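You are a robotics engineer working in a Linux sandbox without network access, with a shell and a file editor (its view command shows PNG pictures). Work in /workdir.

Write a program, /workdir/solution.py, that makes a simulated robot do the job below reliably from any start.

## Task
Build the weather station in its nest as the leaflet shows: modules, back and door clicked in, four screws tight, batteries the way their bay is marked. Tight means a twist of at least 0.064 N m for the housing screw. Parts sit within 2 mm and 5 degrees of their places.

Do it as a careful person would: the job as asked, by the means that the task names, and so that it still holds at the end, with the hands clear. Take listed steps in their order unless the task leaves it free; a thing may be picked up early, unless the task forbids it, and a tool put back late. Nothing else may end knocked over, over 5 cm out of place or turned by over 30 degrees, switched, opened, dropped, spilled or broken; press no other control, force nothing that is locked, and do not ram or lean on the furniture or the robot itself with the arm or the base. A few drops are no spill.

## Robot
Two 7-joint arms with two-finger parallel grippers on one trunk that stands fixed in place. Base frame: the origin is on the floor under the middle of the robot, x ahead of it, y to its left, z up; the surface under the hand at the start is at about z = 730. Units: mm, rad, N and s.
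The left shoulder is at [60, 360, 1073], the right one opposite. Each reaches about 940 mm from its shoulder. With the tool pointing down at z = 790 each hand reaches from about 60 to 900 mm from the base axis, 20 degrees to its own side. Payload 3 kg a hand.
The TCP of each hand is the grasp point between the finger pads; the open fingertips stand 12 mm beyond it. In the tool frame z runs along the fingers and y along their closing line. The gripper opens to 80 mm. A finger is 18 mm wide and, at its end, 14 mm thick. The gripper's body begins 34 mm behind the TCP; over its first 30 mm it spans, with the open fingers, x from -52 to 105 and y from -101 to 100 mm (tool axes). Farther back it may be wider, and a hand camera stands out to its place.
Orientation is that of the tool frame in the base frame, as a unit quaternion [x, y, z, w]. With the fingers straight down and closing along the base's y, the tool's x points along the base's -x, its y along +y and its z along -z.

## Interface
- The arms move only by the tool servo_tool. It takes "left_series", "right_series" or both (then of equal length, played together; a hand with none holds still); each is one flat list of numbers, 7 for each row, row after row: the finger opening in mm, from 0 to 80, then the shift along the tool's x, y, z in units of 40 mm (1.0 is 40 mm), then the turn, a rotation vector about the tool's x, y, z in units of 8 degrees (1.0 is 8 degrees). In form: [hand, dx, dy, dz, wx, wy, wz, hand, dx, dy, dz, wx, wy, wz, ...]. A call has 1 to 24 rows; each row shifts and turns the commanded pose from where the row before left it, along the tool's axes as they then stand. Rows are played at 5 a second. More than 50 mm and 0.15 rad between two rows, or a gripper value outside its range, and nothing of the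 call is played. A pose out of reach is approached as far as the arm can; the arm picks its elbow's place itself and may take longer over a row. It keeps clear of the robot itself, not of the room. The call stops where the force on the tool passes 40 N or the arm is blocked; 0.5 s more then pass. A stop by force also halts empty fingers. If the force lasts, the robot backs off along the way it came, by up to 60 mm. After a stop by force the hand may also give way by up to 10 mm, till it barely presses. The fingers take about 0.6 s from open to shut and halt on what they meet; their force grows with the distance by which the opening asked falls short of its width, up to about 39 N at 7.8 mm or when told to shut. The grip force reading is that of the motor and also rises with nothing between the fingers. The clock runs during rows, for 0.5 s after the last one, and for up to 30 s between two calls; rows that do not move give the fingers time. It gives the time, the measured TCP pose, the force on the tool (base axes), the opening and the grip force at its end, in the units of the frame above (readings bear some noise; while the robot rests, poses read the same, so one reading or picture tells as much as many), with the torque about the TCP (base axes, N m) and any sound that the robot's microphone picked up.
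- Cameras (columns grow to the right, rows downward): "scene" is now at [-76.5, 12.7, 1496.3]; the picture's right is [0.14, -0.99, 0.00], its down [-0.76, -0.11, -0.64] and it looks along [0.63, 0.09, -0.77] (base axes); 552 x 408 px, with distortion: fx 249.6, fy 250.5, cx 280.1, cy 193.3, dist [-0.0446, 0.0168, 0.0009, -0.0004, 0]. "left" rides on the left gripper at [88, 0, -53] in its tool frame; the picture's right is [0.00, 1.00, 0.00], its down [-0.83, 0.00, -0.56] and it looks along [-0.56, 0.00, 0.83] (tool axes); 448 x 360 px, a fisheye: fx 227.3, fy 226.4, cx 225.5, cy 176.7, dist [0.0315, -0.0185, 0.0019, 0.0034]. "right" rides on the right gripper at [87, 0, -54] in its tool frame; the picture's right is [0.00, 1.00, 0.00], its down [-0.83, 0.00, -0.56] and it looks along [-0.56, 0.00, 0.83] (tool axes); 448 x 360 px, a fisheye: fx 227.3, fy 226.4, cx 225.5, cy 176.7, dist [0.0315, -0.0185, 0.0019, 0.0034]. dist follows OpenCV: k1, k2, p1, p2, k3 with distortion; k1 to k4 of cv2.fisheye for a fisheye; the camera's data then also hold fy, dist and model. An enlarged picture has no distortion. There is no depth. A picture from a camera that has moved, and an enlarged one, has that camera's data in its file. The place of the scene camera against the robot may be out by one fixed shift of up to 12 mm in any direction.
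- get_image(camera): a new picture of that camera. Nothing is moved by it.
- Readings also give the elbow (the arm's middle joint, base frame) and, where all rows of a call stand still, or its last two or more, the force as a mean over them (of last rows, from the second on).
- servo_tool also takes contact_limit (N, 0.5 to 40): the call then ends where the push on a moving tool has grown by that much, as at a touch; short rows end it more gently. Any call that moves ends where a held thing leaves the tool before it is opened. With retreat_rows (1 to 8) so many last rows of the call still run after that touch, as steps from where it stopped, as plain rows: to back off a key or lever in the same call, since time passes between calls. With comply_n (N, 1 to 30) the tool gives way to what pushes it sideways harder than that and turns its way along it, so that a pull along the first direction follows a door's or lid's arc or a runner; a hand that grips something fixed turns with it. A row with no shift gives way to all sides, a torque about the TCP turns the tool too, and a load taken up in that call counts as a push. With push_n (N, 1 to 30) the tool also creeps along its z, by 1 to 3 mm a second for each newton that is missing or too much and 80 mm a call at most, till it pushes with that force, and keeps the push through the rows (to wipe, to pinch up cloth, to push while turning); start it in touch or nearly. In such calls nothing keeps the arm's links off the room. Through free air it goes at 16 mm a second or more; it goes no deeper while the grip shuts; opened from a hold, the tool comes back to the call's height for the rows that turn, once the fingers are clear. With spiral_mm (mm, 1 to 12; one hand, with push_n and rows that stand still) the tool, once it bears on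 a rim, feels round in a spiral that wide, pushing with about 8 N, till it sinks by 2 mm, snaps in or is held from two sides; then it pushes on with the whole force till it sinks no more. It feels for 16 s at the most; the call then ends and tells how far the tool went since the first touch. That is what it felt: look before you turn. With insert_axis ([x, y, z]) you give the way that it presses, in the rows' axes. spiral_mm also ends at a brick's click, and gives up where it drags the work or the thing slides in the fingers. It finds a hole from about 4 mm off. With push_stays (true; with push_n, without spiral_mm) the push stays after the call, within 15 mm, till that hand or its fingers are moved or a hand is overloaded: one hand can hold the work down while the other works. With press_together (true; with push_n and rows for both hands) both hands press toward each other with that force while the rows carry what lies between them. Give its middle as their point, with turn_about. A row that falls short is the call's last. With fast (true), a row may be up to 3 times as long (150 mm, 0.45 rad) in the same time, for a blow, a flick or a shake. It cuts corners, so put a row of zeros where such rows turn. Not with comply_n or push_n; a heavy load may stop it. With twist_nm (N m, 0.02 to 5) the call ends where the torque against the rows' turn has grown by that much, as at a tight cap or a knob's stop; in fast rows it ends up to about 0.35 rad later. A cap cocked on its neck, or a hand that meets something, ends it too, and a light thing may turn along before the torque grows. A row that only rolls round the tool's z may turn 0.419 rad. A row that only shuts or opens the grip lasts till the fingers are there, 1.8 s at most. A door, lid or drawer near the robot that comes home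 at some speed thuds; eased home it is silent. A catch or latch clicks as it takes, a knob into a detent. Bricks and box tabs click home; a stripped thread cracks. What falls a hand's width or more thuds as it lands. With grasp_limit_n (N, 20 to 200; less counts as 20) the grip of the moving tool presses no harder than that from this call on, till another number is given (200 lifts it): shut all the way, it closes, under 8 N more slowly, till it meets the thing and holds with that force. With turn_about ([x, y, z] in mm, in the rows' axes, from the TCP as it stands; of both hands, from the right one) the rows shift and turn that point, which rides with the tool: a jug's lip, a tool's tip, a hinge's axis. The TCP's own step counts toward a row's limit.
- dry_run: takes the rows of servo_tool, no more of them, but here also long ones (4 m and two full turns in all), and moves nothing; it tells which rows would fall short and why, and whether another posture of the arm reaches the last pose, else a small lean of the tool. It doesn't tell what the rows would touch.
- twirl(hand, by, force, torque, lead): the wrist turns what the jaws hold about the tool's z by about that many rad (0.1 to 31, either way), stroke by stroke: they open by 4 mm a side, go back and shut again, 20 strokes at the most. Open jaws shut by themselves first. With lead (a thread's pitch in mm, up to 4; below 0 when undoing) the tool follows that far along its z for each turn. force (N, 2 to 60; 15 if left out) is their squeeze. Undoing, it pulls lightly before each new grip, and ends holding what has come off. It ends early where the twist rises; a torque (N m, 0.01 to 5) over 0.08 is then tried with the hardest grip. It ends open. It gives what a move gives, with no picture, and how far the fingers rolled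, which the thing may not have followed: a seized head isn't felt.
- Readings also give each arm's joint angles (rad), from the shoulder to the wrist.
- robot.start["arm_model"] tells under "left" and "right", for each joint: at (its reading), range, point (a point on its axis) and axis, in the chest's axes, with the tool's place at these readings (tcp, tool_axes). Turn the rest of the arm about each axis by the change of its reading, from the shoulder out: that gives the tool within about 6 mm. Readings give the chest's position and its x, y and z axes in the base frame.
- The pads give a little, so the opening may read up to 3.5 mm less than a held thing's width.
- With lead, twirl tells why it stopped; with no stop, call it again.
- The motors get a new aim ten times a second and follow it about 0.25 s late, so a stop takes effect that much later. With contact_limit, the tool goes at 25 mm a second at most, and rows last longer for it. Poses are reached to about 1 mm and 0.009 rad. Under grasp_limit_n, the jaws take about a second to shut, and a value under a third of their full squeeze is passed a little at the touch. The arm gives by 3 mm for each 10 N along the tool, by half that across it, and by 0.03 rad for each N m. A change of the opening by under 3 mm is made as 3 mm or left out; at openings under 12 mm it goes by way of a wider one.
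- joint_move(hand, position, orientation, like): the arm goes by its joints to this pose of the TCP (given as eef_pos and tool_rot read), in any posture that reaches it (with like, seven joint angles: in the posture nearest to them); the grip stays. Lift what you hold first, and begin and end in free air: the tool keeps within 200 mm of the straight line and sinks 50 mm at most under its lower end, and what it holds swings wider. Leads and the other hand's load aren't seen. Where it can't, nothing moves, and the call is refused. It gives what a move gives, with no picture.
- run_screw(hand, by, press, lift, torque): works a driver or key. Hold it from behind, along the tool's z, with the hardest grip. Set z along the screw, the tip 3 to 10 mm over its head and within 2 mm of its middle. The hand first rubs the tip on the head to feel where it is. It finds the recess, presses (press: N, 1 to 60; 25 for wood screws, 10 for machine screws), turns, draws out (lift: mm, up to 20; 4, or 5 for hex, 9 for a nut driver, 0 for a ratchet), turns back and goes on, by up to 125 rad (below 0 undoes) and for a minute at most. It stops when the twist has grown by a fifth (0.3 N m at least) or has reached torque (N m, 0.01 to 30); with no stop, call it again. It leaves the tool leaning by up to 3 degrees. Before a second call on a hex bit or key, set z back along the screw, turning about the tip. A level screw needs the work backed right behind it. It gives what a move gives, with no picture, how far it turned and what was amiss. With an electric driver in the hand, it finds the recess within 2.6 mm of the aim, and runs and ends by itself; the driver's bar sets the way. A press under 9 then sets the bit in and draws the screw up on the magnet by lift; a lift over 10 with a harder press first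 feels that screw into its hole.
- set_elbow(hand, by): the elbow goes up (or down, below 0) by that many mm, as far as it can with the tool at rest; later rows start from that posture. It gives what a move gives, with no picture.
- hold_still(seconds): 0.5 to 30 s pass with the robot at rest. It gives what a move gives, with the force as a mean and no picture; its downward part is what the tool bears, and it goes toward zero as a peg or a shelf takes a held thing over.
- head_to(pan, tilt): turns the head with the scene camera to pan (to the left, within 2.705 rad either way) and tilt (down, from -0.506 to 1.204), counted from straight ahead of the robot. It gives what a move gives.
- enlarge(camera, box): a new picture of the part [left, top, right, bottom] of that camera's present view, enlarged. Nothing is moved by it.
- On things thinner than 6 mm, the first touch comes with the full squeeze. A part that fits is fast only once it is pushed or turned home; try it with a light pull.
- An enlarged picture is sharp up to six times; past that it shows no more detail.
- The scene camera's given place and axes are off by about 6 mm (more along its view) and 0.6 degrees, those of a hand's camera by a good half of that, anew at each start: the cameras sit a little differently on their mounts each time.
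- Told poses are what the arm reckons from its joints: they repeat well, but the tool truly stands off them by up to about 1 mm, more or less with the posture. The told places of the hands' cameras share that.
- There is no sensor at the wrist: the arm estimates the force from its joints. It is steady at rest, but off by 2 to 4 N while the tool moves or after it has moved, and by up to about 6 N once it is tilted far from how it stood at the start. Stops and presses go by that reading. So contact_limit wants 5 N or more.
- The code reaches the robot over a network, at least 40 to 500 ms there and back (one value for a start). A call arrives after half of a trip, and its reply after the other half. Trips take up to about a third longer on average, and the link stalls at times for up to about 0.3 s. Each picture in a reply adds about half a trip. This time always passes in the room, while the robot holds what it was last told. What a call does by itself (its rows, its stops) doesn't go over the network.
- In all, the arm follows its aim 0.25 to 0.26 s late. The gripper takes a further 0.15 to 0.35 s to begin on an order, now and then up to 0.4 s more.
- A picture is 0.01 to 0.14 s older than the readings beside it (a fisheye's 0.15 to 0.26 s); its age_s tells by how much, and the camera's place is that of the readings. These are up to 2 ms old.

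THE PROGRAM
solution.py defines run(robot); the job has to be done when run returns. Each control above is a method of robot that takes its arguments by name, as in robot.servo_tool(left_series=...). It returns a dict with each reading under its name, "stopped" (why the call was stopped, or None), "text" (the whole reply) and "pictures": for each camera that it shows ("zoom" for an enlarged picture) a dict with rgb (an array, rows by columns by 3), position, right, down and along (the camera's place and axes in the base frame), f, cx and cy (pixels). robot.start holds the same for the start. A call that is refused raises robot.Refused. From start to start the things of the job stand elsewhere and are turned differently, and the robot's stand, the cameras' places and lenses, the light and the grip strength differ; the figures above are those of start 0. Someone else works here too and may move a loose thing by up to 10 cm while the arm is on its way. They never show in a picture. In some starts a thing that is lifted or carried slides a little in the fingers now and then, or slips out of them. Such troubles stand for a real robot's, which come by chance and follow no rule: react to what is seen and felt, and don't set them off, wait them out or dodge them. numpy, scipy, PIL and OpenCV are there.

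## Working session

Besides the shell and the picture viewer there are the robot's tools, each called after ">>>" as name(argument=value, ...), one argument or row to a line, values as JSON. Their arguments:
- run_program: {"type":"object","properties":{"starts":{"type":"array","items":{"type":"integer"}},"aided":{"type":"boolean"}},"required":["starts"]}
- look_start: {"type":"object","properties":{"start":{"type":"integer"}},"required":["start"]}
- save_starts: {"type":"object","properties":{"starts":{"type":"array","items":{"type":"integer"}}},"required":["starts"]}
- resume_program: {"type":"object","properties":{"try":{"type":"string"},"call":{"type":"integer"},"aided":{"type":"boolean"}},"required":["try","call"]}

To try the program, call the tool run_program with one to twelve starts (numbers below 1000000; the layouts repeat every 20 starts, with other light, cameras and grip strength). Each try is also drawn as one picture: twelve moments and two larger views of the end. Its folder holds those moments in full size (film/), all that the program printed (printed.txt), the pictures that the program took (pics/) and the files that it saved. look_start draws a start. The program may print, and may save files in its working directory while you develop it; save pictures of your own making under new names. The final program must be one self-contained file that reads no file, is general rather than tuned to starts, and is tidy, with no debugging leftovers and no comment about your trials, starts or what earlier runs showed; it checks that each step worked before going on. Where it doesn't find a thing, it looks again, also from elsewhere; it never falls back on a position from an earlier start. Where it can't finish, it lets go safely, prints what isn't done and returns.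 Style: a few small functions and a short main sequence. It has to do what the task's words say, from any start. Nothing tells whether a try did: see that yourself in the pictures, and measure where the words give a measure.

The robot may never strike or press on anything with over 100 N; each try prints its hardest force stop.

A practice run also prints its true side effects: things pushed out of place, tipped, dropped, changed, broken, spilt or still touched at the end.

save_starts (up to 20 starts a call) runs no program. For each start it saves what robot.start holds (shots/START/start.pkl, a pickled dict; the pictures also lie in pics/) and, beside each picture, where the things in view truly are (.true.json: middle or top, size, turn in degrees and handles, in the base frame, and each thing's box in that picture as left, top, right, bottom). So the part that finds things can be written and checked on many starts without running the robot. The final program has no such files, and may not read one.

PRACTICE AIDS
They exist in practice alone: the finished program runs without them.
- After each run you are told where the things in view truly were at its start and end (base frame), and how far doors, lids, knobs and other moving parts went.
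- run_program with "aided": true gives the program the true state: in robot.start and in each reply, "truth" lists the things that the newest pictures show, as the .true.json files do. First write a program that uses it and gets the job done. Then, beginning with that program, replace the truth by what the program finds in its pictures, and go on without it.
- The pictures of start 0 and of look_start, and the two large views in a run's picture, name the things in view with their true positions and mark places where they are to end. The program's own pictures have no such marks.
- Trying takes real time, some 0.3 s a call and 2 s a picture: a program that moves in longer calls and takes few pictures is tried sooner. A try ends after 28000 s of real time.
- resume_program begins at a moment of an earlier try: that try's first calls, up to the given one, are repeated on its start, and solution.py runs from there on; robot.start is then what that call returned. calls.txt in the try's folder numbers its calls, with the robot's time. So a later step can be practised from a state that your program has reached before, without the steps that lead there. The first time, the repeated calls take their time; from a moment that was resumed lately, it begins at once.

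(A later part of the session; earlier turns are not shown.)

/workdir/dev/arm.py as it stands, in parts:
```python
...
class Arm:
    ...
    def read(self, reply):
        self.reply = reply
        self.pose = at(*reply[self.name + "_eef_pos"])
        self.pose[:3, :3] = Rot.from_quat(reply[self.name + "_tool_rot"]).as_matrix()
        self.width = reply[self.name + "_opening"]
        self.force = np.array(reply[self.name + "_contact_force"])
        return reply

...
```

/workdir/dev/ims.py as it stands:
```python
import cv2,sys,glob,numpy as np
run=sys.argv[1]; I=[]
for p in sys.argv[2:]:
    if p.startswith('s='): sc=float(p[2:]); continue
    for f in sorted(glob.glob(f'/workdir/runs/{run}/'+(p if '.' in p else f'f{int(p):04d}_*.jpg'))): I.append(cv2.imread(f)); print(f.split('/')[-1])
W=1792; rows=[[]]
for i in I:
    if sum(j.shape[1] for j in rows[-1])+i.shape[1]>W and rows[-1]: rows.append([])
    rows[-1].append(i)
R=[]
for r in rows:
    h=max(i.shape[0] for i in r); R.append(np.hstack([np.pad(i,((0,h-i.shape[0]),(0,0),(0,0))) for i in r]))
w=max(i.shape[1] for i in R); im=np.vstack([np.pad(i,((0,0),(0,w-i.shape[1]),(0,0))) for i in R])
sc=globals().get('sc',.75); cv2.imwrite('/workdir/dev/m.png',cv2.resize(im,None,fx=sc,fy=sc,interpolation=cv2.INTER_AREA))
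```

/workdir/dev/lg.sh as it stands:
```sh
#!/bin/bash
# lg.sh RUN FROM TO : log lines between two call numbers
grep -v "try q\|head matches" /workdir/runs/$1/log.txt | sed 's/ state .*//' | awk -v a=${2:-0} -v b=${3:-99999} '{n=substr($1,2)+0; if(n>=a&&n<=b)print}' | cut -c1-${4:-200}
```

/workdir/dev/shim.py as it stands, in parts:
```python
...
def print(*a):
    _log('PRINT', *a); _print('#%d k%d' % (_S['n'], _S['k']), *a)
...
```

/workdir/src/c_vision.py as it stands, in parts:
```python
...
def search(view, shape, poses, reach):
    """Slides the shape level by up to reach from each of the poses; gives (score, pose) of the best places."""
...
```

>>> run_program(
  starts=[207,209,210,211,219,203],
  aided=true,
)

```text
start 207: the program ran to its end; ended at 2121 s after 1110 calls; force stops 0; side effects: wx driver is still touched; picture: runs/053_start207/film.png
truly, at the start (base frame, mm): display glass middle [516.0, 350.0, 747.0], turned -90.0 degrees; backlight panel middle [600.0, 350.0, 747.0], turned -90.0 degrees; speaker middle [623.0, -285.0, 745.0], turned -90.0 degrees; main board middle [718.0, -195.0, 752.0], turned -90.0 degrees; key block middle [623.0, -225.0, 749.0], turned -90.0 degrees; radio module middle [762.0, 93.0, 745.0], turned -33.0 degrees; pressure module middle [772.0, -27.0, 744.0], turned 145.0 degrees; station back housing middle [718.0, 355.0, 750.0], turned -90.0 degrees; housing screw middle [534.0, 15.0, 741.0], turned -140.0 degrees; housing screw middle [514.0, 59.0, 741.0], turned -99.0 degrees; housing screw middle [506.0, 11.0, 741.0], turned 174.0 degrees; housing screw middle [543.0, 142.0, 741.0], turned 167.0 degrees; battery door middle [533.0, -160.0, 749.0], turned -90.0 degrees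; black and copper battery middle [455.0, -287.0, 745.0], turned 121.0 degrees; black and copper battery middle [445.0, -218.0, 745.0], turned 9.0 degrees; cover rest middle [533.0, -160.0, 742.0], turned -90.0 degrees
truly, at the end (base frame, mm): display glass middle [516.0, 350.0, 747.0], turned -90.0 degrees; backlight panel middle [600.0, 350.0, 747.0], turned -90.0 degrees; speaker middle [623.0, -285.0, 745.0], turned -90.0 degrees; main board middle [718.0, -195.0, 752.0], turned -90.0 degrees; key block middle [623.0, -225.0, 749.0], turned -90.0 degrees; radio module middle [762.0, 93.0, 745.0], turned -33.0 degrees; pressure module middle [772.0, -27.0, 744.0], turned 145.0 degrees; station back housing middle [618.0, 75.0, 768.0], turned -90.0 degrees; housing screw middle [646.0, -21.0, 779.0], turned -125.0 degrees; housing screw middle [636.0, 181.0, 778.0], turned 175.0 degrees; housing screw middle [590.0, -21.0, 776.0], turned 115.0 degrees; battery door middle [533.0, -160.0, 749.0], turned -90.0 degrees; black and copper battery middle [455.0, -287.0, 745.0], turned 121.0 degrees; black and copper battery middle [445.0, -218.0, 745.0], turned 9.0 degrees; cross screwdriver middle [647.0, -25.0, 887.0], turned -66.0 degrees; station front housing middle [618.0, 75.0, 761.0], turned -90.0 degrees
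#678 k11 Trying again: the fingers have no room at the screw.
#705 k11 Trying again: the left hand was stopped: stopped in row 3 (left hand): the held thing left the tool; the commanded pose is now the measured one.
#736 k11 Trying again: the fingers have no room at the screw.
#799 k11 Trying again: the fingers have no room at the screw.
#861 k11 Trying again: the fingers have no room at the screw.
#1111 k12 =missing) @ self.pose)
    ~~~~~~~^^^^^^^^^^^^^^^^^^^^^^^^^^^
  File "solution.py", line 711, in go
    self.move(*goals, unwind=unwind)
    ~~~~~~~~~^^^^^^^^^^^^^^^^^^^^^^^
  File "solution.py", line 702, in move
    if stopped := self.play(rows[k:k + 24])["stopped"]:
                  ~~~~~~~~~^^^^^^^^^^^^^^^^
  File "solution.py", line 681, in play
    return self.cell.call("servo_tool", **{self.name + "_series": series}, **options)
           ~~~~~~~~~~~~~~^^^^^^^^^^^^^^^^^^^^^^^^^^^^^^^^^^^^^^^^^^^^^^^^^^^^^^^^^^^^
  File "solution.py", line 1453, in new
    r = old(*a, **k)
  File "solution.py", line 818, in call
    self.reply = getattr(self.robot, tool)(**arguments)
                 ~~~~~~~~~~~~~~~~~~~~~~~~~^^^^^^^^^^^^^
  File "solution.py", line 1424, in f
    if _S['t'] > CAP: raise SystemError('dev cap')
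                      ^^^^^^^^^^^^^^^^^^^^^^^^^^^^
SystemError: dev cap

#1111 k12 real 1787 s, cpu 99 s, sim 2121 s

start 209: the program ran to its end; ended at 2100 s after 1249 calls; force stops 0; side effects: wx back is still touched; wx cell1 is still touched; picture: runs/053_start209/film.png
truly, at the start (base frame, mm): display glass middle [466.0, 200.0, 747.0], turned -90.0 degrees; backlight panel middle [550.0, 200.0, 747.0], turned -90.0 degrees; speaker middle [590.0, -437.0, 745.0], turned 44.0 degrees; main board middle [668.0, -345.0, 752.0], turned -90.0 degrees; key block middle [573.0, -375.0, 749.0], turned -90.0 degrees; radio module middle [639.0, -243.0, 745.0], turned 51.0 degrees; pressure module middle [702.0, -70.0, 744.0], turned -157.0 degrees; station back housing middle [668.0, 205.0, 750.0], turned -90.0 degrees; housing screw middle [470.0, -82.0, 741.0], turned -68.0 degrees; housing screw middle [479.0, -137.0, 741.0], turned -100.0 degrees; battery door middle [483.0, -310.0, 749.0], turned -90.0 degrees; black and copper battery middle [417.0, -324.0, 745.0], turned 68.0 degrees; black and copper battery middle [411.0, -402.0, 745.0], turned -148.0 degrees; cover rest middle [483.0, -310.0, 742.0], turned -90.0 degrees; screw rack middle [468.0, 0.0, 743.0], turned 0.0 degrees; battery cradle middle [473.0, -415.0, 742.0], turned -90.0 degrees
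truly, at the end (base frame, mm): display glass middle [466.0, 200.0, 747.0], turned -90.0 degrees; backlight panel middle [550.0, 200.0, 747.0], turned -90.0 degrees; speaker middle [590.0, -437.0, 745.0], turned 44.0 degrees; main board middle [668.0, -345.0, 752.0], turned -90.0 degrees; key block middle [573.0, -375.0, 749.0], turned -90.0 degrees; radio module middle [639.0, -243.0, 745.0], turned 51.0 degrees; pressure module middle [702.0, -70.0, 744.0], turned -157.0 degrees; station back housing middle [569.0, -76.0, 768.0], turned -90.0 degrees; housing screw middle [541.0, -172.0, 776.0], turned -118.0 degrees; housing screw middle [551.0, 30.0, 776.0], turned 64.0 degrees; battery door middle [483.0, -310.0, 749.0], turned -90.0 degrees; black and copper battery middle [560.0, -9.0, 782.0], turned -90.0 degrees; black and copper battery middle [411.0, -402.0, 745.0], turned -148.0 degrees; station front housing middle [569.0, -76.0, 761.0], turned -90.0 degrees; assembly nest middle [569.0, -76.0, 746.0], turned -90.0 degrees; light blue kit board middle [548.0, -75.0, 734.0], turned -90.0 degrees
#227 k8 Trying again: the fingers have no room at the screw.
#625 k10 Trying again: the screw has slid in the fingers.
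#666 k10 Trying again: the screw was not gripped.
#727 k10 Trying again: the screw was not gripped.
#773 k10 Trying again: the screw was not gripped.
#1250 k12   File "solution.py", line 1224, in insert
    return arm.release()
           ~~~~~~~~~~~^^
  File "solution.py", line 787, in release
    self.grip(min(self.width + 10, 80))
    ~~~~~~~~~^^^^^^^^^^^^^^^^^^^^^^^^^^
  File "solution.py", line 771, in grip
    self.play([np.zeros(6)])
    ~~~~~~~~~^^^^^^^^^^^^^^^
  File "solution.py", line 681, in play
    return self.cell.call("servo_tool", **{self.name + "_series": series}, **options)
           ~~~~~~~~~~~~~~^^^^^^^^^^^^^^^^^^^^^^^^^^^^^^^^^^^^^^^^^^^^^^^^^^^^^^^^^^^^
  File "solution.py", line 1453, in new
    r = old(*a, **k)
  File "solution.py", line 818, in call
    self.reply = getattr(self.robot, tool)(**arguments)
                 ~~~~~~~~~~~~~~~~~~~~~~~~~^^^^^^^^^^^^^
  File "solution.py", line 1424, in f
    if _S['t'] > CAP: raise SystemError('dev cap')
                      ^^^^^^^^^^^^^^^^^^^^^^^^^^^^
SystemError: dev cap

#1250 k12 real 2022 s, cpu 101 s, sim 2100 s

start 210: the program ran to its end; ended at 2123 s after 1085 calls; force stops 0; side effects: wx driver is still touched; picture: runs/053_start210/film.png
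truly, at the start (base frame, mm): display glass middle [516.0, 200.0, 747.0], turned -90.0 degrees; backlight panel middle [600.0, 200.0, 747.0], turned -90.0 degrees; speaker middle [638.0, -421.0, 745.0], turned 41.0 degrees; main board middle [718.0, -345.0, 752.0], turned -90.0 degrees; key block middle [623.0, -375.0, 749.0], turned -90.0 degrees; radio module middle [640.0, -478.0, 745.0], turned 89.0 degrees; pressure module middle [735.0, -178.0, 744.0], turned -56.0 degrees; station back housing middle [718.0, 205.0, 750.0], turned -90.0 degrees; battery door middle [533.0, -310.0, 749.0], turned -90.0 degrees; black and copper battery middle [455.0, -294.0, 745.0], turned 8.0 degrees; black and copper battery middle [583.0, -474.0, 745.0], turned 163.0 degrees; screw rack middle [518.0, 0.0, 743.0], turned 0.0 degrees; cover rest middle [533.0, -310.0, 742.0], turned -90.0 degrees; battery cradle middle [523.0, -415.0, 742.0], turned -90.0 degrees; glass rest middle [558.0, 200.0, 742.0], turned -90.0 degrees; station front housing middle [618.0, -75.0, 761.0], turned -90.0 degrees
truly, at the end (base frame, mm): display glass middle [516.0, 200.0, 747.0], turned -90.0 degrees; backlight panel middle [600.0, 200.0, 747.0], turned -90.0 degrees; speaker middle [638.0, -421.0, 745.0], turned 41.0 degrees; main board middle [718.0, -345.0, 752.0], turned -90.0 degrees; key block middle [623.0, -375.0, 749.0], turned -90.0 degrees; radio module middle [640.0, -478.0, 745.0], turned 89.0 degrees; pressure module middle [735.0, -178.0, 744.0], turned -56.0 degrees; station back housing middle [619.0, -76.0, 768.0], turned -90.0 degrees; housing screw middle [637.0, 30.0, 778.0], turned 150.0 degrees; housing screw middle [601.0, 30.0, 779.0], turned 117.0 degrees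; battery door middle [533.0, -310.0, 749.0], turned -90.0 degrees; black and copper battery middle [455.0, -294.0, 745.0], turned 8.0 degrees; black and copper battery middle [592.0, -473.0, 745.0], turned 167.0 degrees; cross screwdriver middle [581.0, 30.0, 848.0], turned -125.0 degrees; screw rack middle [518.0, 0.0, 743.0], turned 0.0 degrees; station front housing middle [619.0, -76.0, 761.0], turned -90.0 degrees
#362 k9 Trying again: the screw was not gripped.
#665 k11 Trying again: the fingers have no room at the screw.
#696 k11 Trying again: the screw was not gripped.
#727 k11 Trying again: the left hand fell short of its aim.
#1086 k12 =missing) @ self.pose)
    ~~~~~~~^^^^^^^^^^^^^^^^^^^^^^^^^^^
  File "solution.py", line 711, in go
    self.move(*goals, unwind=unwind)
    ~~~~~~~~~^^^^^^^^^^^^^^^^^^^^^^^
  File "solution.py", line 702, in move
    if stopped := self.play(rows[k:k + 24])["stopped"]:
                  ~~~~~~~~~^^^^^^^^^^^^^^^^
  File "solution.py", line 681, in play
    return self.cell.call("servo_tool", **{self.name + "_series": series}, **options)
           ~~~~~~~~~~~~~~^^^^^^^^^^^^^^^^^^^^^^^^^^^^^^^^^^^^^^^^^^^^^^^^^^^^^^^^^^^^
  File "solution.py", line 1453, in new
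    r = old(*a, **k)
  File "solution.py", line 818, in call
    self.reply = getattr(self.robot, tool)(**arguments)
                 ~~~~~~~~~~~~~~~~~~~~~~~~~^^^^^^^^^^^^^
  File "solution.py", line 1424, in f
    if _S['t'] > CAP: raise SystemError('dev cap')
                      ^^^^^^^^^^^^^^^^^^^^^^^^^^^^
SystemError: dev cap

#1086 k12 real 2264 s, cpu 112 s, sim 2123 s

start 211: the program ran to its end; ended at 2101 s after 1276 calls; force stops 0; side effects: wx cell2 is still touched; picture: runs/053_start211/film.png
truly, at the start (base frame, mm): display glass middle [516.0, 350.0, 747.0], turned -90.0 degrees; backlight panel middle [600.0, 350.0, 747.0], turned -90.0 degrees; speaker middle [561.0, -217.0, 745.0], turned 8.0 degrees; main board middle [718.0, -195.0, 752.0], turned -90.0 degrees; key block middle [642.0, -266.0, 749.0], turned -128.0 degrees; radio module middle [443.0, -173.0, 745.0], turned 69.0 degrees; pressure module middle [531.0, -105.0, 744.0], turned -27.0 degrees; station back housing middle [718.0, 355.0, 750.0], turned -90.0 degrees; battery door middle [533.0, -160.0, 749.0], turned -90.0 degrees; black and copper battery middle [554.0, -348.0, 742.0], turned 61.0 degrees; black and copper battery middle [700.0, -307.0, 745.0], turned 67.0 degrees; screw rack middle [518.0, 150.0, 743.0], turned 0.0 degrees; glass rest middle [558.0, 350.0, 742.0], turned -90.0 degrees; station front housing middle [618.0, 75.0, 761.0], turned -90.0 degrees; assembly nest middle [618.0, 75.0, 746.0], turned -90.0 degrees; light blue kit board middle [598.0, 75.0, 734.0], turned -90.0 degrees
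truly, at the end (base frame, mm): display glass middle [516.0, 350.0, 747.0], turned -90.0 degrees; backlight panel middle [600.0, 350.0, 747.0], turned -90.0 degrees; speaker middle [561.0, -217.0, 745.0], turned 8.0 degrees; main board middle [718.0, -195.0, 752.0], turned -90.0 degrees; key block middle [642.0, -266.0, 749.0], turned -128.0 degrees; radio module middle [443.0, -173.0, 745.0], turned 69.0 degrees; pressure module middle [531.0, -105.0, 744.0], turned -27.0 degrees; station back housing middle [618.0, 75.0, 768.0], turned -90.0 degrees; housing screw middle [600.0, 181.0, 776.0], turned -61.0 degrees; housing screw middle [646.0, -21.0, 776.0], turned -119.0 degrees; housing screw middle [590.0, -21.0, 776.0], turned 107.0 degrees; battery door middle [533.0, -160.0, 749.0], turned -90.0 degrees; black and copper battery middle [609.0, 142.0, 770.0], turned -90.0 degrees; black and copper battery middle [642.0, -125.0, 800.0], turned -85.0 degrees; circuit board rest middle [718.0, -195.0, 742.0], turned -90.0 degrees; cover rest middle [533.0, -160.0, 742.0], turned -90.0 degrees
#355 k9 Trying again: the fingers have no room at the screw.
#1143 k13 Trying again: the battery does not go in.
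#1210 k13 Trying again: the right hand fell short of its aim.
#1277 k13  take
    return _take(way)
  File "solution.py", line 1113, in take
    arm.check_load()
    ~~~~~~~~~~~~~~^^
  File "solution.py", line 1453, in new
    r = old(*a, **k)
  File "solution.py", line 799, in check_load
    views = [self.look(apply(self.pose @ self.load.pose, points), 12)
             ~~~~~~~~~^^^^^^^^^^^^^^^^^^^^^^^^^^^^^^^^^^^^^^^^^^^^^^^
  File "solution.py", line 790, in look
    view = self.camera.look(points, margin)
  File "solution.py", line 1453, in new
    r = old(*a, **k)
  File "solution.py", line 585, in look
    picture = self.robot.enlarge(camera=self.name, box=[int(v) for v in (*low, *high)])["pictures"]["zoom"]
              ~~~~~~~~~~~~~~~~~~^^^^^^^^^^^^^^^^^^^^^^^^^^^^^^^^^^^^^^^^^^^^^^^^^^^^^^^
  File "solution.py", line 1424, in f
    if _S['t'] > CAP: raise SystemError('dev cap')
                      ^^^^^^^^^^^^^^^^^^^^^^^^^^^^
SystemError: dev cap

#1277 k13 real 2024 s, cpu 95 s, sim 2101 s

start 219: the program ran to its end; ended at 2102 s after 1049 calls; force stops 0; side effects: none; picture: runs/053_start219/film.png
truly, at the start (base frame, mm): display glass middle [516.0, 250.0, 747.0], turned -90.0 degrees; backlight panel middle [600.0, 250.0, 747.0], turned -90.0 degrees; speaker middle [623.0, -385.0, 745.0], turned -90.0 degrees; main board middle [718.0, -295.0, 752.0], turned -90.0 degrees; key block middle [594.0, -324.0, 749.0], turned -148.0 degrees; radio module middle [763.0, 64.0, 745.0], turned -79.0 degrees; pressure module middle [423.0, -405.0, 744.0], turned 159.0 degrees; station back housing middle [718.0, 255.0, 750.0], turned -90.0 degrees; housing screw middle [535.0, -97.0, 741.0], turned -179.0 degrees; housing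 screw middle [521.0, -131.0, 741.0], turned 28.0 degrees; battery door middle [533.0, -260.0, 749.0], turned -90.0 degrees; black and copper battery middle [743.0, -182.0, 745.0], turned 78.0 degrees; black and copper battery middle [458.0, -279.0, 745.0], turned 31.0 degrees; screw rack middle [518.0, 50.0, 743.0], turned 0.0 degrees; battery cradle middle [523.0, -365.0, 742.0], turned -90.0 degrees; glass rest middle [558.0, 250.0, 742.0], turned -90.0 degrees
truly, at the end (base frame, mm): display glass middle [516.0, 250.0, 747.0], turned -90.0 degrees; backlight panel middle [600.0, 250.0, 747.0], turned -90.0 degrees; speaker middle [623.0, -385.0, 745.0], turned -90.0 degrees; main board middle [718.0, -295.0, 752.0], turned -90.0 degrees; key block middle [594.0, -324.0, 749.0], turned -148.0 degrees; radio module middle [763.0, 64.0, 745.0], turned -79.0 degrees; pressure module middle [423.0, -405.0, 744.0], turned 159.0 degrees; station back housing middle [619.0, -26.0, 768.0], turned -90.0 degrees; housing screw middle [600.0, 80.0, 776.0], turned -46.0 degrees; housing screw middle [591.0, -122.0, 776.0], turned 106.0 degrees; housing screw middle [636.0, 80.0, 776.0], turned -4.0 degrees; battery door middle [533.0, -260.0, 749.0], turned -90.0 degrees; black and copper battery middle [743.0, -182.0, 745.0], turned 78.0 degrees; black and copper battery middle [458.0, -279.0, 745.0], turned 31.0 degrees; station front housing middle [619.0, -26.0, 761.0], turned -90.0 degrees; assembly nest middle [619.0, -25.0, 746.0], turned -90.0 degrees
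#741 k12 Trying again: the right hand was stopped: stopped in row 5 (right hand): the held thing left the tool; the commanded pose is now the measured one.
#931 k12 Trying again: the screwdriver has slid in the fingers.
#1050 k12 ges[0][1](cell)
    ~~~~~~~~~~~~^^^^^^
  File "solution.py", line 1376, in fit_batteries
    for seat in persist(cell, battery_seats) + [DOOR_SEAT]:
                ~~~~~~~^^^^^^^^^^^^^^^^^^^^^
  File "solution.py", line 1283, in persist
    return step(cell, *arguments)
  File "solution.py", line 1342, in battery_seats
    view = arm.look(bay[:3, 3], 40)
  File "solution.py", line 790, in look
    view = self.camera.look(points, margin)
  File "solution.py", line 1453, in new
    r = old(*a, **k)
  File "solution.py", line 585, in look
    picture = self.robot.enlarge(camera=self.name, box=[int(v) for v in (*low, *high)])["pictures"]["zoom"]
              ~~~~~~~~~~~~~~~~~~^^^^^^^^^^^^^^^^^^^^^^^^^^^^^^^^^^^^^^^^^^^^^^^^^^^^^^^
  File "solution.py", line 1424, in f
    if _S['t'] > CAP: raise SystemError('dev cap')
                      ^^^^^^^^^^^^^^^^^^^^^^^^^^^^
SystemError: dev cap

#1050 k12 real 2078 s, cpu 83 s, sim 2102 s

start 203: the program ran to its end; ended at 1890 s after 995 calls; force stops 1, the hardest at 40 N; side effects: none; picture: runs/053_start203/film.png
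truly, at the start (base frame, mm): display glass middle [516.0, 200.0, 747.0], turned -90.0 degrees; backlight panel middle [600.0, 200.0, 747.0], turned -90.0 degrees; speaker middle [638.0, -434.0, 745.0], turned -113.0 degrees; main board middle [718.0, -345.0, 752.0], turned -90.0 degrees; key block middle [592.0, -415.0, 749.0], turned -157.0 degrees; radio module middle [733.0, -68.0, 745.0], turned 61.0 degrees; pressure module middle [443.0, -310.0, 744.0], turned -33.0 degrees; station back housing middle [718.0, 205.0, 750.0], turned -90.0 degrees; housing screw middle [518.0, 51.0, 750.0], turned -90.0 degrees; housing screw middle [518.0, 17.0, 750.0], turned -90.0 degrees; housing screw middle [521.0, -137.0, 741.0], turned -173.0 degrees; housing screw middle [534.0, -98.0, 741.0], turned -123.0 degrees; battery door middle [533.0, -310.0, 749.0], turned -90.0 degrees; black and copper battery middle [504.0, -482.0, 745.0], turned 176.0 degrees; black and copper battery middle [581.0, -304.0, 745.0], turned -76.0 degrees; battery cradle middle [523.0, -415.0, 742.0], turned -90.0 degrees
truly, at the end (base frame, mm): display glass middle [516.0, 200.0, 747.0], turned -90.0 degrees; backlight panel middle [600.0, 200.0, 747.0], turned -90.0 degrees; speaker middle [638.0, -434.0, 745.0], turned -113.0 degrees; main board middle [718.0, -345.0, 752.0], turned -90.0 degrees; key block middle [592.0, -415.0, 749.0], turned -157.0 degrees; radio module middle [733.0, -68.0, 745.0], turned 61.0 degrees; station back housing middle [619.0, -75.0, 768.0], turned -89.0 degrees; housing screw middle [635.0, 31.0, 776.0], turned -91.0 degrees; housing screw middle [599.0, 31.0, 776.0], turned -101.0 degrees; housing screw middle [592.0, -171.0, 776.0], turned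 96.0 degrees; housing screw middle [648.0, -171.0, 776.0], turned 134.0 degrees; battery door middle [533.0, -310.0, 749.0], turned -90.0 degrees; black and copper battery middle [504.0, -482.0, 745.0], turned 176.0 degrees; black and copper battery middle [581.0, -304.0, 745.0], turned -76.0 degrees; cross screwdriver middle [483.0, -146.0, 751.0], turned -90.0 degrees; screw rack middle [518.0, 0.0, 743.0], turned 0.0 degrees
#359 k9 Trying again: the right hand was stopped: stopped in row 4 (right hand): the held thing left the tool; the commanded pose is now the measured one.
#386 k9 Trying again: the right hand was stopped: stopped in row 2 (right hand): the force on the tool passed its limit at 40 N (the readings are from after the stop); the commanded pose is now the measured one.
#801 k12 Trying again: the right hand was stopped: stopped in row 4 (right hand): the held thing left the tool; the commanded pose is now the measured one.
#984 k12 Trying again: the right hand was stopped: stopped in row 14 (right hand): the held thing left the tool; the commanded pose is now the measured one.
#995 k12 Traceback (most recent call last):
  File "solution.py", line 1515, in run
    try: _run(_Robot(robot))
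         ~~~~^^^^^^^^^^^^^^^
  File "solution.py", line 1386, in run
    stages[0][1](cell)
    ~~~~~~~~~~~~^^^^^^
  File "solution.py", line 1370, in fit_screws
    persist(cell, tighten, loose)
    ~~~~~~~^^^^^^^^^^^^^^^^^^^^^^
  File "solution.py", line 1283, in persist
    return step(cell, *arguments)
  File "solution.py", line 1329, in tighten
    way = choose(cell, driver, goals)
  File "solution.py", line 1085, in choose
    ways = list(ways_to_take(cell, part, seen, goals[0]))
                                               ~~~~~^^^
IndexError: list index out of range

#995 k12 real 1832 s, cpu 99 s, sim 1889 s
```

```bash
cd /workdir && dev/lg.sh 053_start211 240 300 210 | grep -v POSTURE | head -44; for r in 207 209 210 211 219 203; do echo == $r $(grep -c POSTURE runs/053_start$r/log.txt) $(grep -c joint_move runs/053_start$r/log.txt); grep -E "run_screw|MOUNT" runs/053_start$r/log.txt | sed 's/ state .*//; s/F \[.*\] T/T/; s/stops so far[^|]*|//' | cut -c1-170; done
```

```text
#241 330s   lower right left 0.2 err [0.1 0.6 0.1] [ 0. -0. -0.] [517.5   6.6 955.7] lean[-10.  -0.] yaw90 F [0.1, -2.3, 1.5]
#242 331s   gripped right screw fit w 6.1 slip [0.6 0.  0.3] [0. 0. 0.]
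#247 342s     joint_move left  [380.0, 519.5, 949.5] F [2.2, 1.1, 1.0] T [-0.18, 0.29, -0.02] 
#249 345s   fit check_load SCREW q0.52 moved [0.3 0.4 0.9] [-0.2  2.   0. ]
#249 345s     slip [0.7 0.4 1.2] [-0.2  2.   0. ] w 6.1 TRUE d=[ 0.1 -0.1 -0.7] yaw89.0 tilt1
#257 354s   lower right left 1.2 err [-0.2 -0.2  1.2] [ 0.4 -0.2 -0.3] [589.4 -20.5 797.1] lean[ 2.4 -0.4] yaw90 F [-0.8, -0.3, 2.8]
#261 362s     servo_tool right  [589.4, -20.5, 794.7] F [1.3, 0.3, 0.8] T [0.1, 0.11, -0.23] stopped in row 6 (right hand): the torque grew by the amount asked; the commanded pose is now the measured one
#261 362s       roll 270 yaw 153 w 6.1 [0.222, 0.696, 0.356, 1.878, -0.386, 0.639, -1.848]
#266 368s     servo_tool right  [589.8, -21.0, 795.2] F [2.8, -1.2, 0.9] T [0.09, 0.29, -0.14] stopped in row 3 (right hand): the torque grew by the amount asked; the commanded pose is now the measured one
#266 368s       roll 270 yaw -158 w 6.1 [0.065, 0.747, 0.524, 1.864, -0.565, 0.688, -2.595]
#271 374s     servo_tool right  [589.6, -21.4, 794.6] F [1.1, 2.2, 0.1] T [-0.12, 0.21, 0.03] stopped in row 4 (right hand): the torque grew by the amount asked; the commanded pose is now the measured one
#271 374s       roll 270 yaw 179 w 6.1 [0.124, 0.724, 0.459, 1.873, -0.501, 0.661, -2.234]
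#276 380s     servo_tool right  [590.0, -21.3, 793.7] F [-0.1, 0.9, 0.8] T [-0.15, -0.03, -0.13] stopped in row 5 (right hand): the torque grew by the amount asked; the commanded pose is now the measured one
#276 380s       roll 270 yaw 167 w 6.3 [0.143, 0.721, 0.438, 1.871, -0.471, 0.656, -2.054]
#281 385s     servo_tool right  [589.3, -20.7, 794.1] F [3.2, -1.8, 0.9] T [0.12, 0.26, -0.13] stopped in row 2 (right hand): the torque grew by the amount asked; the commanded pose is now the measured one
#281 385s       roll 270 yaw -154 w 6.1 [0.026, 0.763, 0.564, 1.866, -0.611, 0.689, -2.637]
#286 390s     servo_tool right  [589.6, -20.6, 794.5] F [0.5, -0.5, 1.9] T [0.06, 0.11, -0.24] stopped in row 2 (right hand): the torque grew by the amount asked; the commanded pose is now the measured one
#286 390s       roll 270 yaw -154 w 6.1 [0.023, 0.766, 0.569, 1.862, -0.613, 0.693, -2.644]
#291 397s     servo_tool right  [589.5, -20.6, 794.4] F [-0.8, -0.6, 1.9] T [-0.23, -0.01, -0.12] stopped in row 7 (right hand): the torque grew by the amount asked; the commanded pose is now the measured one
#291 397s       roll 270 yaw 133 w 6.1 [0.225, 0.696, 0.351, 1.88, -0.377, 0.632, -1.515]
#296 403s     servo_tool right  [589.2, -20.4, 794.8] F [0.2, -1.3, 1.1] T [0.04, 0.16, -0.14] stopped in row 2 (right hand): the torque grew by the amount asked; the commanded pose is now the measured one
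#296 403s       roll 270 yaw -155 w 6.0 [0.009, 0.773, 0.585, 1.859, -0.632, 0.705, -2.618]
== 207 1 5
#82 145s MOUNT 7 back
#190 315s MOUNT 8 screw
#353 609s MOUNT 9 screw
#483 835s MOUNT 10 screw
#647 1123s MOUNT 11 screw
#679 1182s MOUNT 11 screw
#706 1231s MOUNT 11 screw
#737 1292s MOUNT 11 screw
#800 1415s MOUNT 11 screw
#862 1528s MOUNT 11 screw
#1077 1952s     run_screw left  [589.1, -22.4, 960.0] T [-0.15, 0.09, 0.0] turned: 0.0 | stopped: the bit has found no recess
#1088 2021s     run_screw left  [587.8, -20.9, 958.6] T [-0.01, -0.21, -0.04] turned: 14.975
#1099 2062s     run_screw left  [588.5, -20.8, 960.8] T [-0.09, -0.08, -0.05] turned: 4.416 | stopped: the twist has grown
#1110 2121s     run_screw left  [644.7, -20.6, 964.7] T [-0.05, -0.18, 0.13] turned: 0.0 | stopped: the bit has found no recess
== 209 5 6
#82 113s MOUNT 7 back
#190 239s MOUNT 8 screw
#228 292s MOUNT 8 screw
#381 524s MOUNT 9 screw
#544 756s MOUNT 10 screw
#636 888s MOUNT 10 screw
#667 939s MOUNT 10 screw
#728 1032s MOUNT 10 screw
#786 1117s MOUNT 10 screw
#905 1293s MOUNT 11 screw
#1081 1564s     run_screw left  [538.2, -170.9, 957.5] T [-0.32, -0.19, -0.01] turned: 14.975
#1092 1588s     run_screw left  [538.2, -174.3, 956.5] T [-0.18, -0.15, 0.02] turned: 0.087 | stopped: the twist has grown
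#1103 1655s     run_screw left  [595.3, -168.9, 962.9] T [-0.34, -0.23, 0.05] turned: 8.43
#1114 1717s     run_screw left  [596.1, -172.5, 956.5] T [-0.09, -0.14, 0.04] turned: 7.732 | stopped: the twist has grown
#1125 1788s     run_screw left  [548.7, 32.4, 962.8] T [-0.26, -0.02, -0.02] turned: 10.507
#1136 1829s     run_screw left  [548.4, 29.4, 956.4] T [-0.36, -0.14, -0.01] turned: 4.067 | stopped: the twist has grown
#1147 1902s     run_screw left  [585.7, 31.2, 959.7] T [-0.27, -0.21, 0.07] turned: 14.975
#1158 1968s     run_screw left  [585.6, 32.1, 958.0] T [-0.35, -0.2, -0.18] turned: 14.975
#1169 1997s     run_screw left  [588.8, 30.8, 956.5] T [-0.11, -0.21, 0.03] turned: 0.349 | stopped: the twist has grown
#1199 2042s MOUNT 12 battery
== 210 1 3
#83 115s MOUNT 7 back
#192 240s MOUNT 8 screw
#322 424s MOUNT 9 screw
#363 486s MOUNT 9 screw
#481 638s MOUNT 10 screw
#604 795s MOUNT 11 screw
#666 876s MOUNT 11 screw
#697 913s MOUNT 11 screw
#727 954s MOUNT 11 screw
#952 1311s     run_screw left  [584.3, -178.9, 955.0] T [-0.46, -0.1, 0.1] turned: 5.742 | stopped: the bit has left its recess
#963 1371s     run_screw left  [587.8, -176.9, 959.2] T [-0.21, -0.18, 0.0] turned: 6.336
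#975 1447s     run_screw left  [586.8, -181.8, 955.1] T [-0.18, -0.29, 0.17] turned: 0.0 | stopped: the bit has found no recess
#986 1519s     run_screw left  [587.0, -174.6, 955.2] T [-0.28, 0.03, 0.01] turned: 0.0 | stopped: the bit has found no recess
#997 1591s     run_screw left  [586.6, -176.7, 955.1] T [-0.25, 0.02, 0.06] turned: 0.0 | stopped: the bit has found no recess
#1008 1663s     run_screw left  [642.4, -173.9, 955.2] T [-0.29, -0.08, 0.27] turned: 0.0 | stopped: the bit has found no recess
#1019 1736s     run_screw left  [640.9, -176.0, 955.3] T [-0.21, -0.26, 0.12] turned: 0.0 | stopped: the bit has found no recess
#1030 1808s     run_screw left  [637.5, -178.0, 955.3] T [-0.36, -0.11, 0.11] turned: 0.0 | stopped: the bit has found no recess
#1041 1880s     run_screw left  [636.5, -177.4, 955.2] T [-0.16, -0.19, 0.06] turned: 0.0 | stopped: the bit has found no recess
#1052 1952s     run_screw left  [639.4, -172.8, 955.0] T [-0.37, -0.2, 0.09] turned: 0.0 | stopped: the bit has found no recess
#1063 2025s     run_screw left  [585.2, 29.7, 950.5] T [-0.23, -0.03, 0.15] turned: 0.0 | stopped: the bit has found no recess
#1074 2050s     run_screw left  [583.7, 32.4, 947.9] T [-0.26, -0.02, -0.01] turned: 0.349 | stopped: the bit has slid off the head
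#1085 2123s     run_screw left  [583.6, 33.9, 921.0] T [-0.2, 0.09, 0.12] turned: 0.0 | stopped: the bit has found no recess
== 211 0 8
#82 117s MOUNT 7 back
#191 250s MOUNT 8 screw
#319 427s MOUNT 9 screw
#356 485s MOUNT 9 screw
#512 727s MOUNT 10 screw
#641 933s MOUNT 11 screw
#818 1245s     run_screw left  [586.5, -20.5, 960.4] T [0.02, 0.07, -0.05] turned: 14.975
#829 1308s     run_screw left  [587.6, -21.7, 959.2] T [-0.07, 0.18, -0.12] turned: 14.975
#840 1348s     run_screw left  [590.6, -22.2, 957.0] T [-0.12, 0.23, -0.12] turned: 1.885 | stopped: the twist has grown
#851 1422s     run_screw left  [643.2, -20.3, 957.3] T [-0.16, -0.1, -0.08] turned: 14.975
#862 1449s     run_screw left  [645.3, -23.8, 957.0] T [0.02, 0.22, -0.21] turned: 0.0 | stopped: the twist has grown
#873 1510s     run_screw left  [601.4, 181.6, 956.9] T [0.16, 0.16, -0.13] turned: 6.493 | stopped: the twist has grown
#884 1580s     run_screw left  [635.3, 182.3, 961.5] T [-0.02, 0.17, -0.04] turned: 8.43
#896 1607s     run_screw left  [637.6, 180.4, 957.0] T [0.15, -0.09, -0.13] turned: 0.89 | stopped: the twist has grown
#927 1656s MOUNT 12 battery
#1034 1791s MOUNT 13 battery
#1155 1936s MOUNT 13 battery
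#1211 2008s MOUNT 13 battery
== 219 2 7
#82 126s MOUNT 7 back
#190 268s MOUNT 8 screw
#317 464s MOUNT 9 screw
#448 659s MOUNT 10 screw
#580 855s MOUNT 11 screw
#806 1240s     run_screw left  [589.1, -120.9, 960.2] T [0.08, -0.22, 0.06] turned: 14.975
#817 1281s     run_screw left  [589.1, -121.8, 957.6] T [0.18, -0.3, 0.01] turned: 5.812 | stopped: the twist has grown
#828 1359s     run_screw left  [647.5, -123.6, 967.3] T [0.31, -0.35, 0.14] turned: 6.842
#839 1424s     run_screw left  [645.2, -122.1, 962.2] T [0.15, -0.24, 0.12] turned: 14.975
#850 1461s     run_screw left  [646.0, -121.8, 959.9] T [0.22, -0.42, 0.13] turned: 4.503 | stopped: the twist has grown
#861 1534s     run_screw left  [598.5, 79.5, 962.7] T [-0.02, -0.4, 0.1] turned: 14.975
#872 1602s     run_screw left  [599.9, 79.8, 966.8] T [0.41, -0.26, -0.01] turned: 6.685
#883 1651s     run_screw left  [599.5, 79.9, 966.9] T [0.08, -0.29, 0.21] turned: 1.658 | stopped: the twist has grown
#894 1724s     run_screw left  [635.2, 81.4, 974.2] T [0.13, -0.26, -0.08] turned: 8.43
#905 1787s     run_screw left  [634.1, 78.7, 972.3] T [0.02, -0.26, -0.12] turned: 10.856
#916 1865s     run_screw left  [638.4, 77.7, 968.5] T [0.18, -0.26, 0.02] turned: 7.208 | stopped: the bit has found no recess
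#927 1893s     run_screw left  [638.0, 74.5, 965.7] T [0.23, -0.45, 0.09] turned: 0.087 | stopped: the bit has slid off the head
#1020 2051s     run_screw left  [636.1, 82.7, 957.8] T [0.08, -0.14, -0.01] turned: 0.0 | stopped: the twist has grown
== 203 1 5
#82 124s MOUNT 7 back
#190 262s MOUNT 8 screw
#318 453s MOUNT 9 screw
#360 524s MOUNT 9 screw
#387 573s MOUNT 9 screw
#540 803s MOUNT 10 screw
#652 957s MOUNT 11 screw
#866 1322s     run_screw left  [589.8, -168.5, 965.2] T [0.06, -0.15, -0.03]  turned: 14.731
#877 1376s     run_screw left  [590.9, -171.8, 958.5] T [0.14, -0.35, 0.09]  turned: 10.21 | stopped: the twist has grown
#888 1446s     run_screw left  [646.5, -170.1, 964.5] T [0.07, -0.17, -0.04]  turned: 11.502
#898 1508s     run_screw left  [646.4, -169.1, 962.3] T [0.08, -0.28, -0.02]  turned: 11.153
#909 1537s     run_screw left  [646.3, -171.5, 958.3] T [0.18, -0.2, 0.07]  turned: 1.414 | stopped: the twist has grown
#921 1606s     run_screw left  [598.1, 31.9, 964.6] T [0.05, -0.36, 0.14]  turned: 10.926
#932 1654s     run_screw left  [601.9, 30.7, 961.8] T [-0.08, 0.03, 0.07]  turned: 0.0 | stopped: the bit has found no recess
#943 1704s     run_screw left  [599.4, 30.9, 967.0] T [0.06, 0.05, 0.03]  turned: 9.687 | stopped: the twist has grown
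#954 1782s     run_screw left  [635.7, 32.9, 969.6] T [0.2, -0.38, -0.12]  turned: 14.975
#965 1838s     run_screw left  [636.1, 32.0, 967.2] T [0.06, -0.46, 0.15]  turned: 6.388 | stopped: the twist has grown
```

```bash
cd /workdir && python3 - <<'EOF'
import re,numpy as np
for r in (207,209,210,211,219,203):
    L=open(f'runs/053_start{r}/log.txt').read().split('\n'); k=None; tot={}; 
    ca=open(f'runs/053_start{r}/calls.txt').read().split('\n')
    for i,l in enumerate(L):
        if m:=re.search(r'MOUNT (\d+)',l): k=int(m[1])
        if m:=re.search(r'servo_tool (left|right)\s+\[([-\d.]+), ([-\d.]+)',l): side=1 if m[1]=='left' else -1; x,y=float(m[2]),float(m[3])
        if m:=re.search(r'roll (\d+) yaw (-?\d+)',l):
            easy=np.degrees(np.arctan2(y-360*side,x-60))-45*side
            tot.setdefault(k,[]).append(round((easy+135-float(m[2])+45)%360-45))
    print(r,{k:(round(np.radians(sum(v)),1),len(v)) for k,v in tot.items()})
    print('   ',[(float(m[1]),(m[2] or '')[-9:]) for l in L if (m:=re.search(r'turned: ([\d.]+)(?: \| stopped: (.*))?',l))])
EOF
dev/lg.sh 053_start210 930 1000 220 | grep -v "POSTURE\|lower"; python3 dev/ims.py 053_start210 944 955 967 978 1000 1055 s=0.8
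```

```text
207 {8: (np.float64(15.4), 12), 9: (np.float64(11.5), 12), 10: (np.float64(25.2), 12), 11: (np.float64(20.0), 12)}
    [(0.0, 'no recess'), (14.975, ''), (4.416, 'has grown'), (0.0, 'no recess')]
209 {8: (np.float64(22.8), 12), 9: (np.float64(16.2), 12), 10: (np.float64(21.5), 12), 11: (np.float64(5.6), 12)}
    [(14.975, ''), (0.087, 'has grown'), (8.43, ''), (7.732, 'has grown'), (10.507, ''), (4.067, 'has grown'), (14.975, ''), (14.975, ''), (0.349, 'has grown')]
210 {8: (np.float64(16.7), 12), 9: (np.float64(8.2), 12), 10: (np.float64(10.5), 12), 11: (np.float64(19.6), 12)}
    [(5.742, 'ts recess'), (6.336, ''), (0.0, 'no recess'), (0.0, 'no recess'), (0.0, 'no recess'), (0.0, 'no recess'), (0.0, 'no recess'), (0.0, 'no recess'), (0.0, 'no recess'), (0.0, 'no recess'), (0.0, 'no recess'), (0.349, ' the head'), (0.0, 'no recess')]
211 {8: (np.float64(5.4), 12), 9: (np.float64(21.8), 12), 10: (np.float64(30.4), 12), 11: (np.float64(25.4), 12)}
    [(14.975, ''), (14.975, ''), (1.885, 'has grown'), (14.975, ''), (0.0, 'has grown'), (6.493, 'has grown'), (8.43, ''), (0.89, 'has grown')]
219 {8: (np.float64(16.2), 12), 9: (np.float64(9.5), 12), 10: (np.float64(7.4), 12), 11: (np.float64(7.0), 12)}
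    [(14.975, ''), (5.812, 'has grown'), (6.842, ''), (14.975, ''), (4.503, 'has grown'), (14.975, ''), (6.685, ''), (1.658, 'has grown'), (8.43, ''), (10.856, ''), (7.208, 'no recess'), (0.087, ' the head'), (0.0, 'has grown')]
203 {8: (np.float64(12.7), 12), 9: (np.float64(13.4), 12), 10: (np.float64(12.6), 12), 11: (np.float64(14.0), 12)}
    [(14.731, ''), (10.21, 'has grown'), (11.502, ''), (11.153, ''), (1.414, 'has grown'), (10.926, ''), (0.0, 'no recess'), (9.687, 'has grown'), (14.975, ''), (6.388, 'has grown')]
#938 1236s   gripped left screwdriver fit w 32.1 slip [ 0.6  0.  -1. ] [ 0.  -0.3  0. ]
#945 1247s   fit check_load DRIVER q0.60 moved [-0.7  0.3 -1. ] [-0.4 -0.2 -0. ]
#945 1247s     slip [ 0.2 -0.1 -1.9] [-0.4 -0.5 -0. ] w 32.1 TRUE d=[-2.1  4.3  2.4] yaw-57.0 tilt86
#949 1251s   fit locate BACK q0.76 moved [ 0.8  0.4 -1.3] [0.2 0.1 0.1] [618.2 -74.9 755.3] lean[-0.1  0. ] yaw0.1 TRUE d=[ 0.2  0.2 -0.7] yaw-90.0 tilt0
#952 1311s     run_screw left  [584.3, -178.9, 955.0] F [-0.6, 2.2, 3.3] T [-0.46, -0.1, 0.1] turned: 5.742 | stopped: the bit has left its recess
#956 1314s   fit check_load DRIVER q0.63 moved [1.3 0.4 3.6] [-0.5  4.3 -0. ]
#956 1314s     slip [-3.1 -0.2  1.8] [-0.9  3.8 -0. ] w 31.9 TRUE d=[-0.2  1.9 -2. ] yaw-38.0 tilt89
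#960 1317s   fit locate BACK q0.77 moved [ 0.2 -0.2 -0.8] [ 0.1  0.1 -0.2] [618.4 -75.1 754.4] lean[-0.   0.1] yaw-0.1 TRUE d=[ 0.4 -0.  -1.6] yaw-90.0 tilt0
#963 1371s     run_screw left  [587.8, -176.9, 959.2] F [-0.2, 0.8, 0.3] T [-0.21, -0.18, 0.0] turned: 6.336
#968 1378s   fit check_load DRIVER q0.26 moved [-0.3  0.4 -1.7] [-1.1 -1.1  0.1]
#968 1378s     slip [-2.3 -1.   0.1] [-1.9  2.7  0. ] w 31.6 TRUE d=[-0.2  5.4 -0.1] yaw-86.0 tilt87
#972 1382s   fit locate BACK q0.74 moved [0.  0.3 0.7] [0.  0.  0.2] [618.4 -74.8 755.1] lean[-0.   0.2] yaw0.1 TRUE d=[ 0.4  0.2 -0.9] yaw-90.0 tilt0
#975 1447s     run_screw left  [586.8, -181.8, 955.1] F [-0.4, 0.7, 1.6] T [-0.18, -0.29, 0.17] turned: 0.0 | stopped: the bit has found no recess
#979 1450s   fit check_load DRIVER q0.26 moved [-0.2  0.2 -0.7] [-0.2 -0.8 -0. ]
#979 1450s     slip [-1.5 -1.  -0.6] [-2.2  1.9 -0. ] w 31.6 TRUE d=[-0.2  5.   0.5] yaw-79.0 tilt87
#983 1454s   fit locate BACK q0.75 moved [-0.4 -0.2 -0.2] [0.  0.1 0.1] [618.  -75.  754.9] lean[0.  0.2] yaw0.2 TRUE d=[ 0.   0.  -1.1] yaw-89.0 tilt0
#986 1519s     run_screw left  [587.0, -174.6, 955.2] F [-0.5, 0.5, 2.1] T [-0.28, 0.03, 0.01] turned: 0.0 | stopped: the bit has found no recess
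#990 1522s   fit check_load DRIVER q0.26 moved [-0.1  0.1 -0.1] [ 0.1 -0.1 -0.1]
#990 1522s     slip [-1.6 -0.9 -0.7] [-2.1  1.8 -0.1] w 31.6 TRUE d=[0.1 5.7 1. ] yaw-79.0 tilt87
#994 1526s   fit locate BACK q0.75 moved [0.1 0.1 0.6] [0. 0. 0.] [618.1 -75.  755.5] lean[0.  0.3] yaw0.3 TRUE d=[ 0.1  0.1 -0.5] yaw-90.0 tilt0
#997 1591s     run_screw left  [586.6, -176.7, 955.1] F [-1.6, 0.1, 1.4] T [-0.25, 0.02, 0.06] turned: 0.0 | stopped: the bit has found no recessTraceback (most recent call last):
  File "/workdir/dev/ims.py", line 12, in <module>
    h=max(i.shape[0] for i in r); R.append(np.hstack([np.pad(i,((0,h-i.shape[0]),(0,0),(0,0))) for i in r]))
ValueError: max() iterable argument is empty
```

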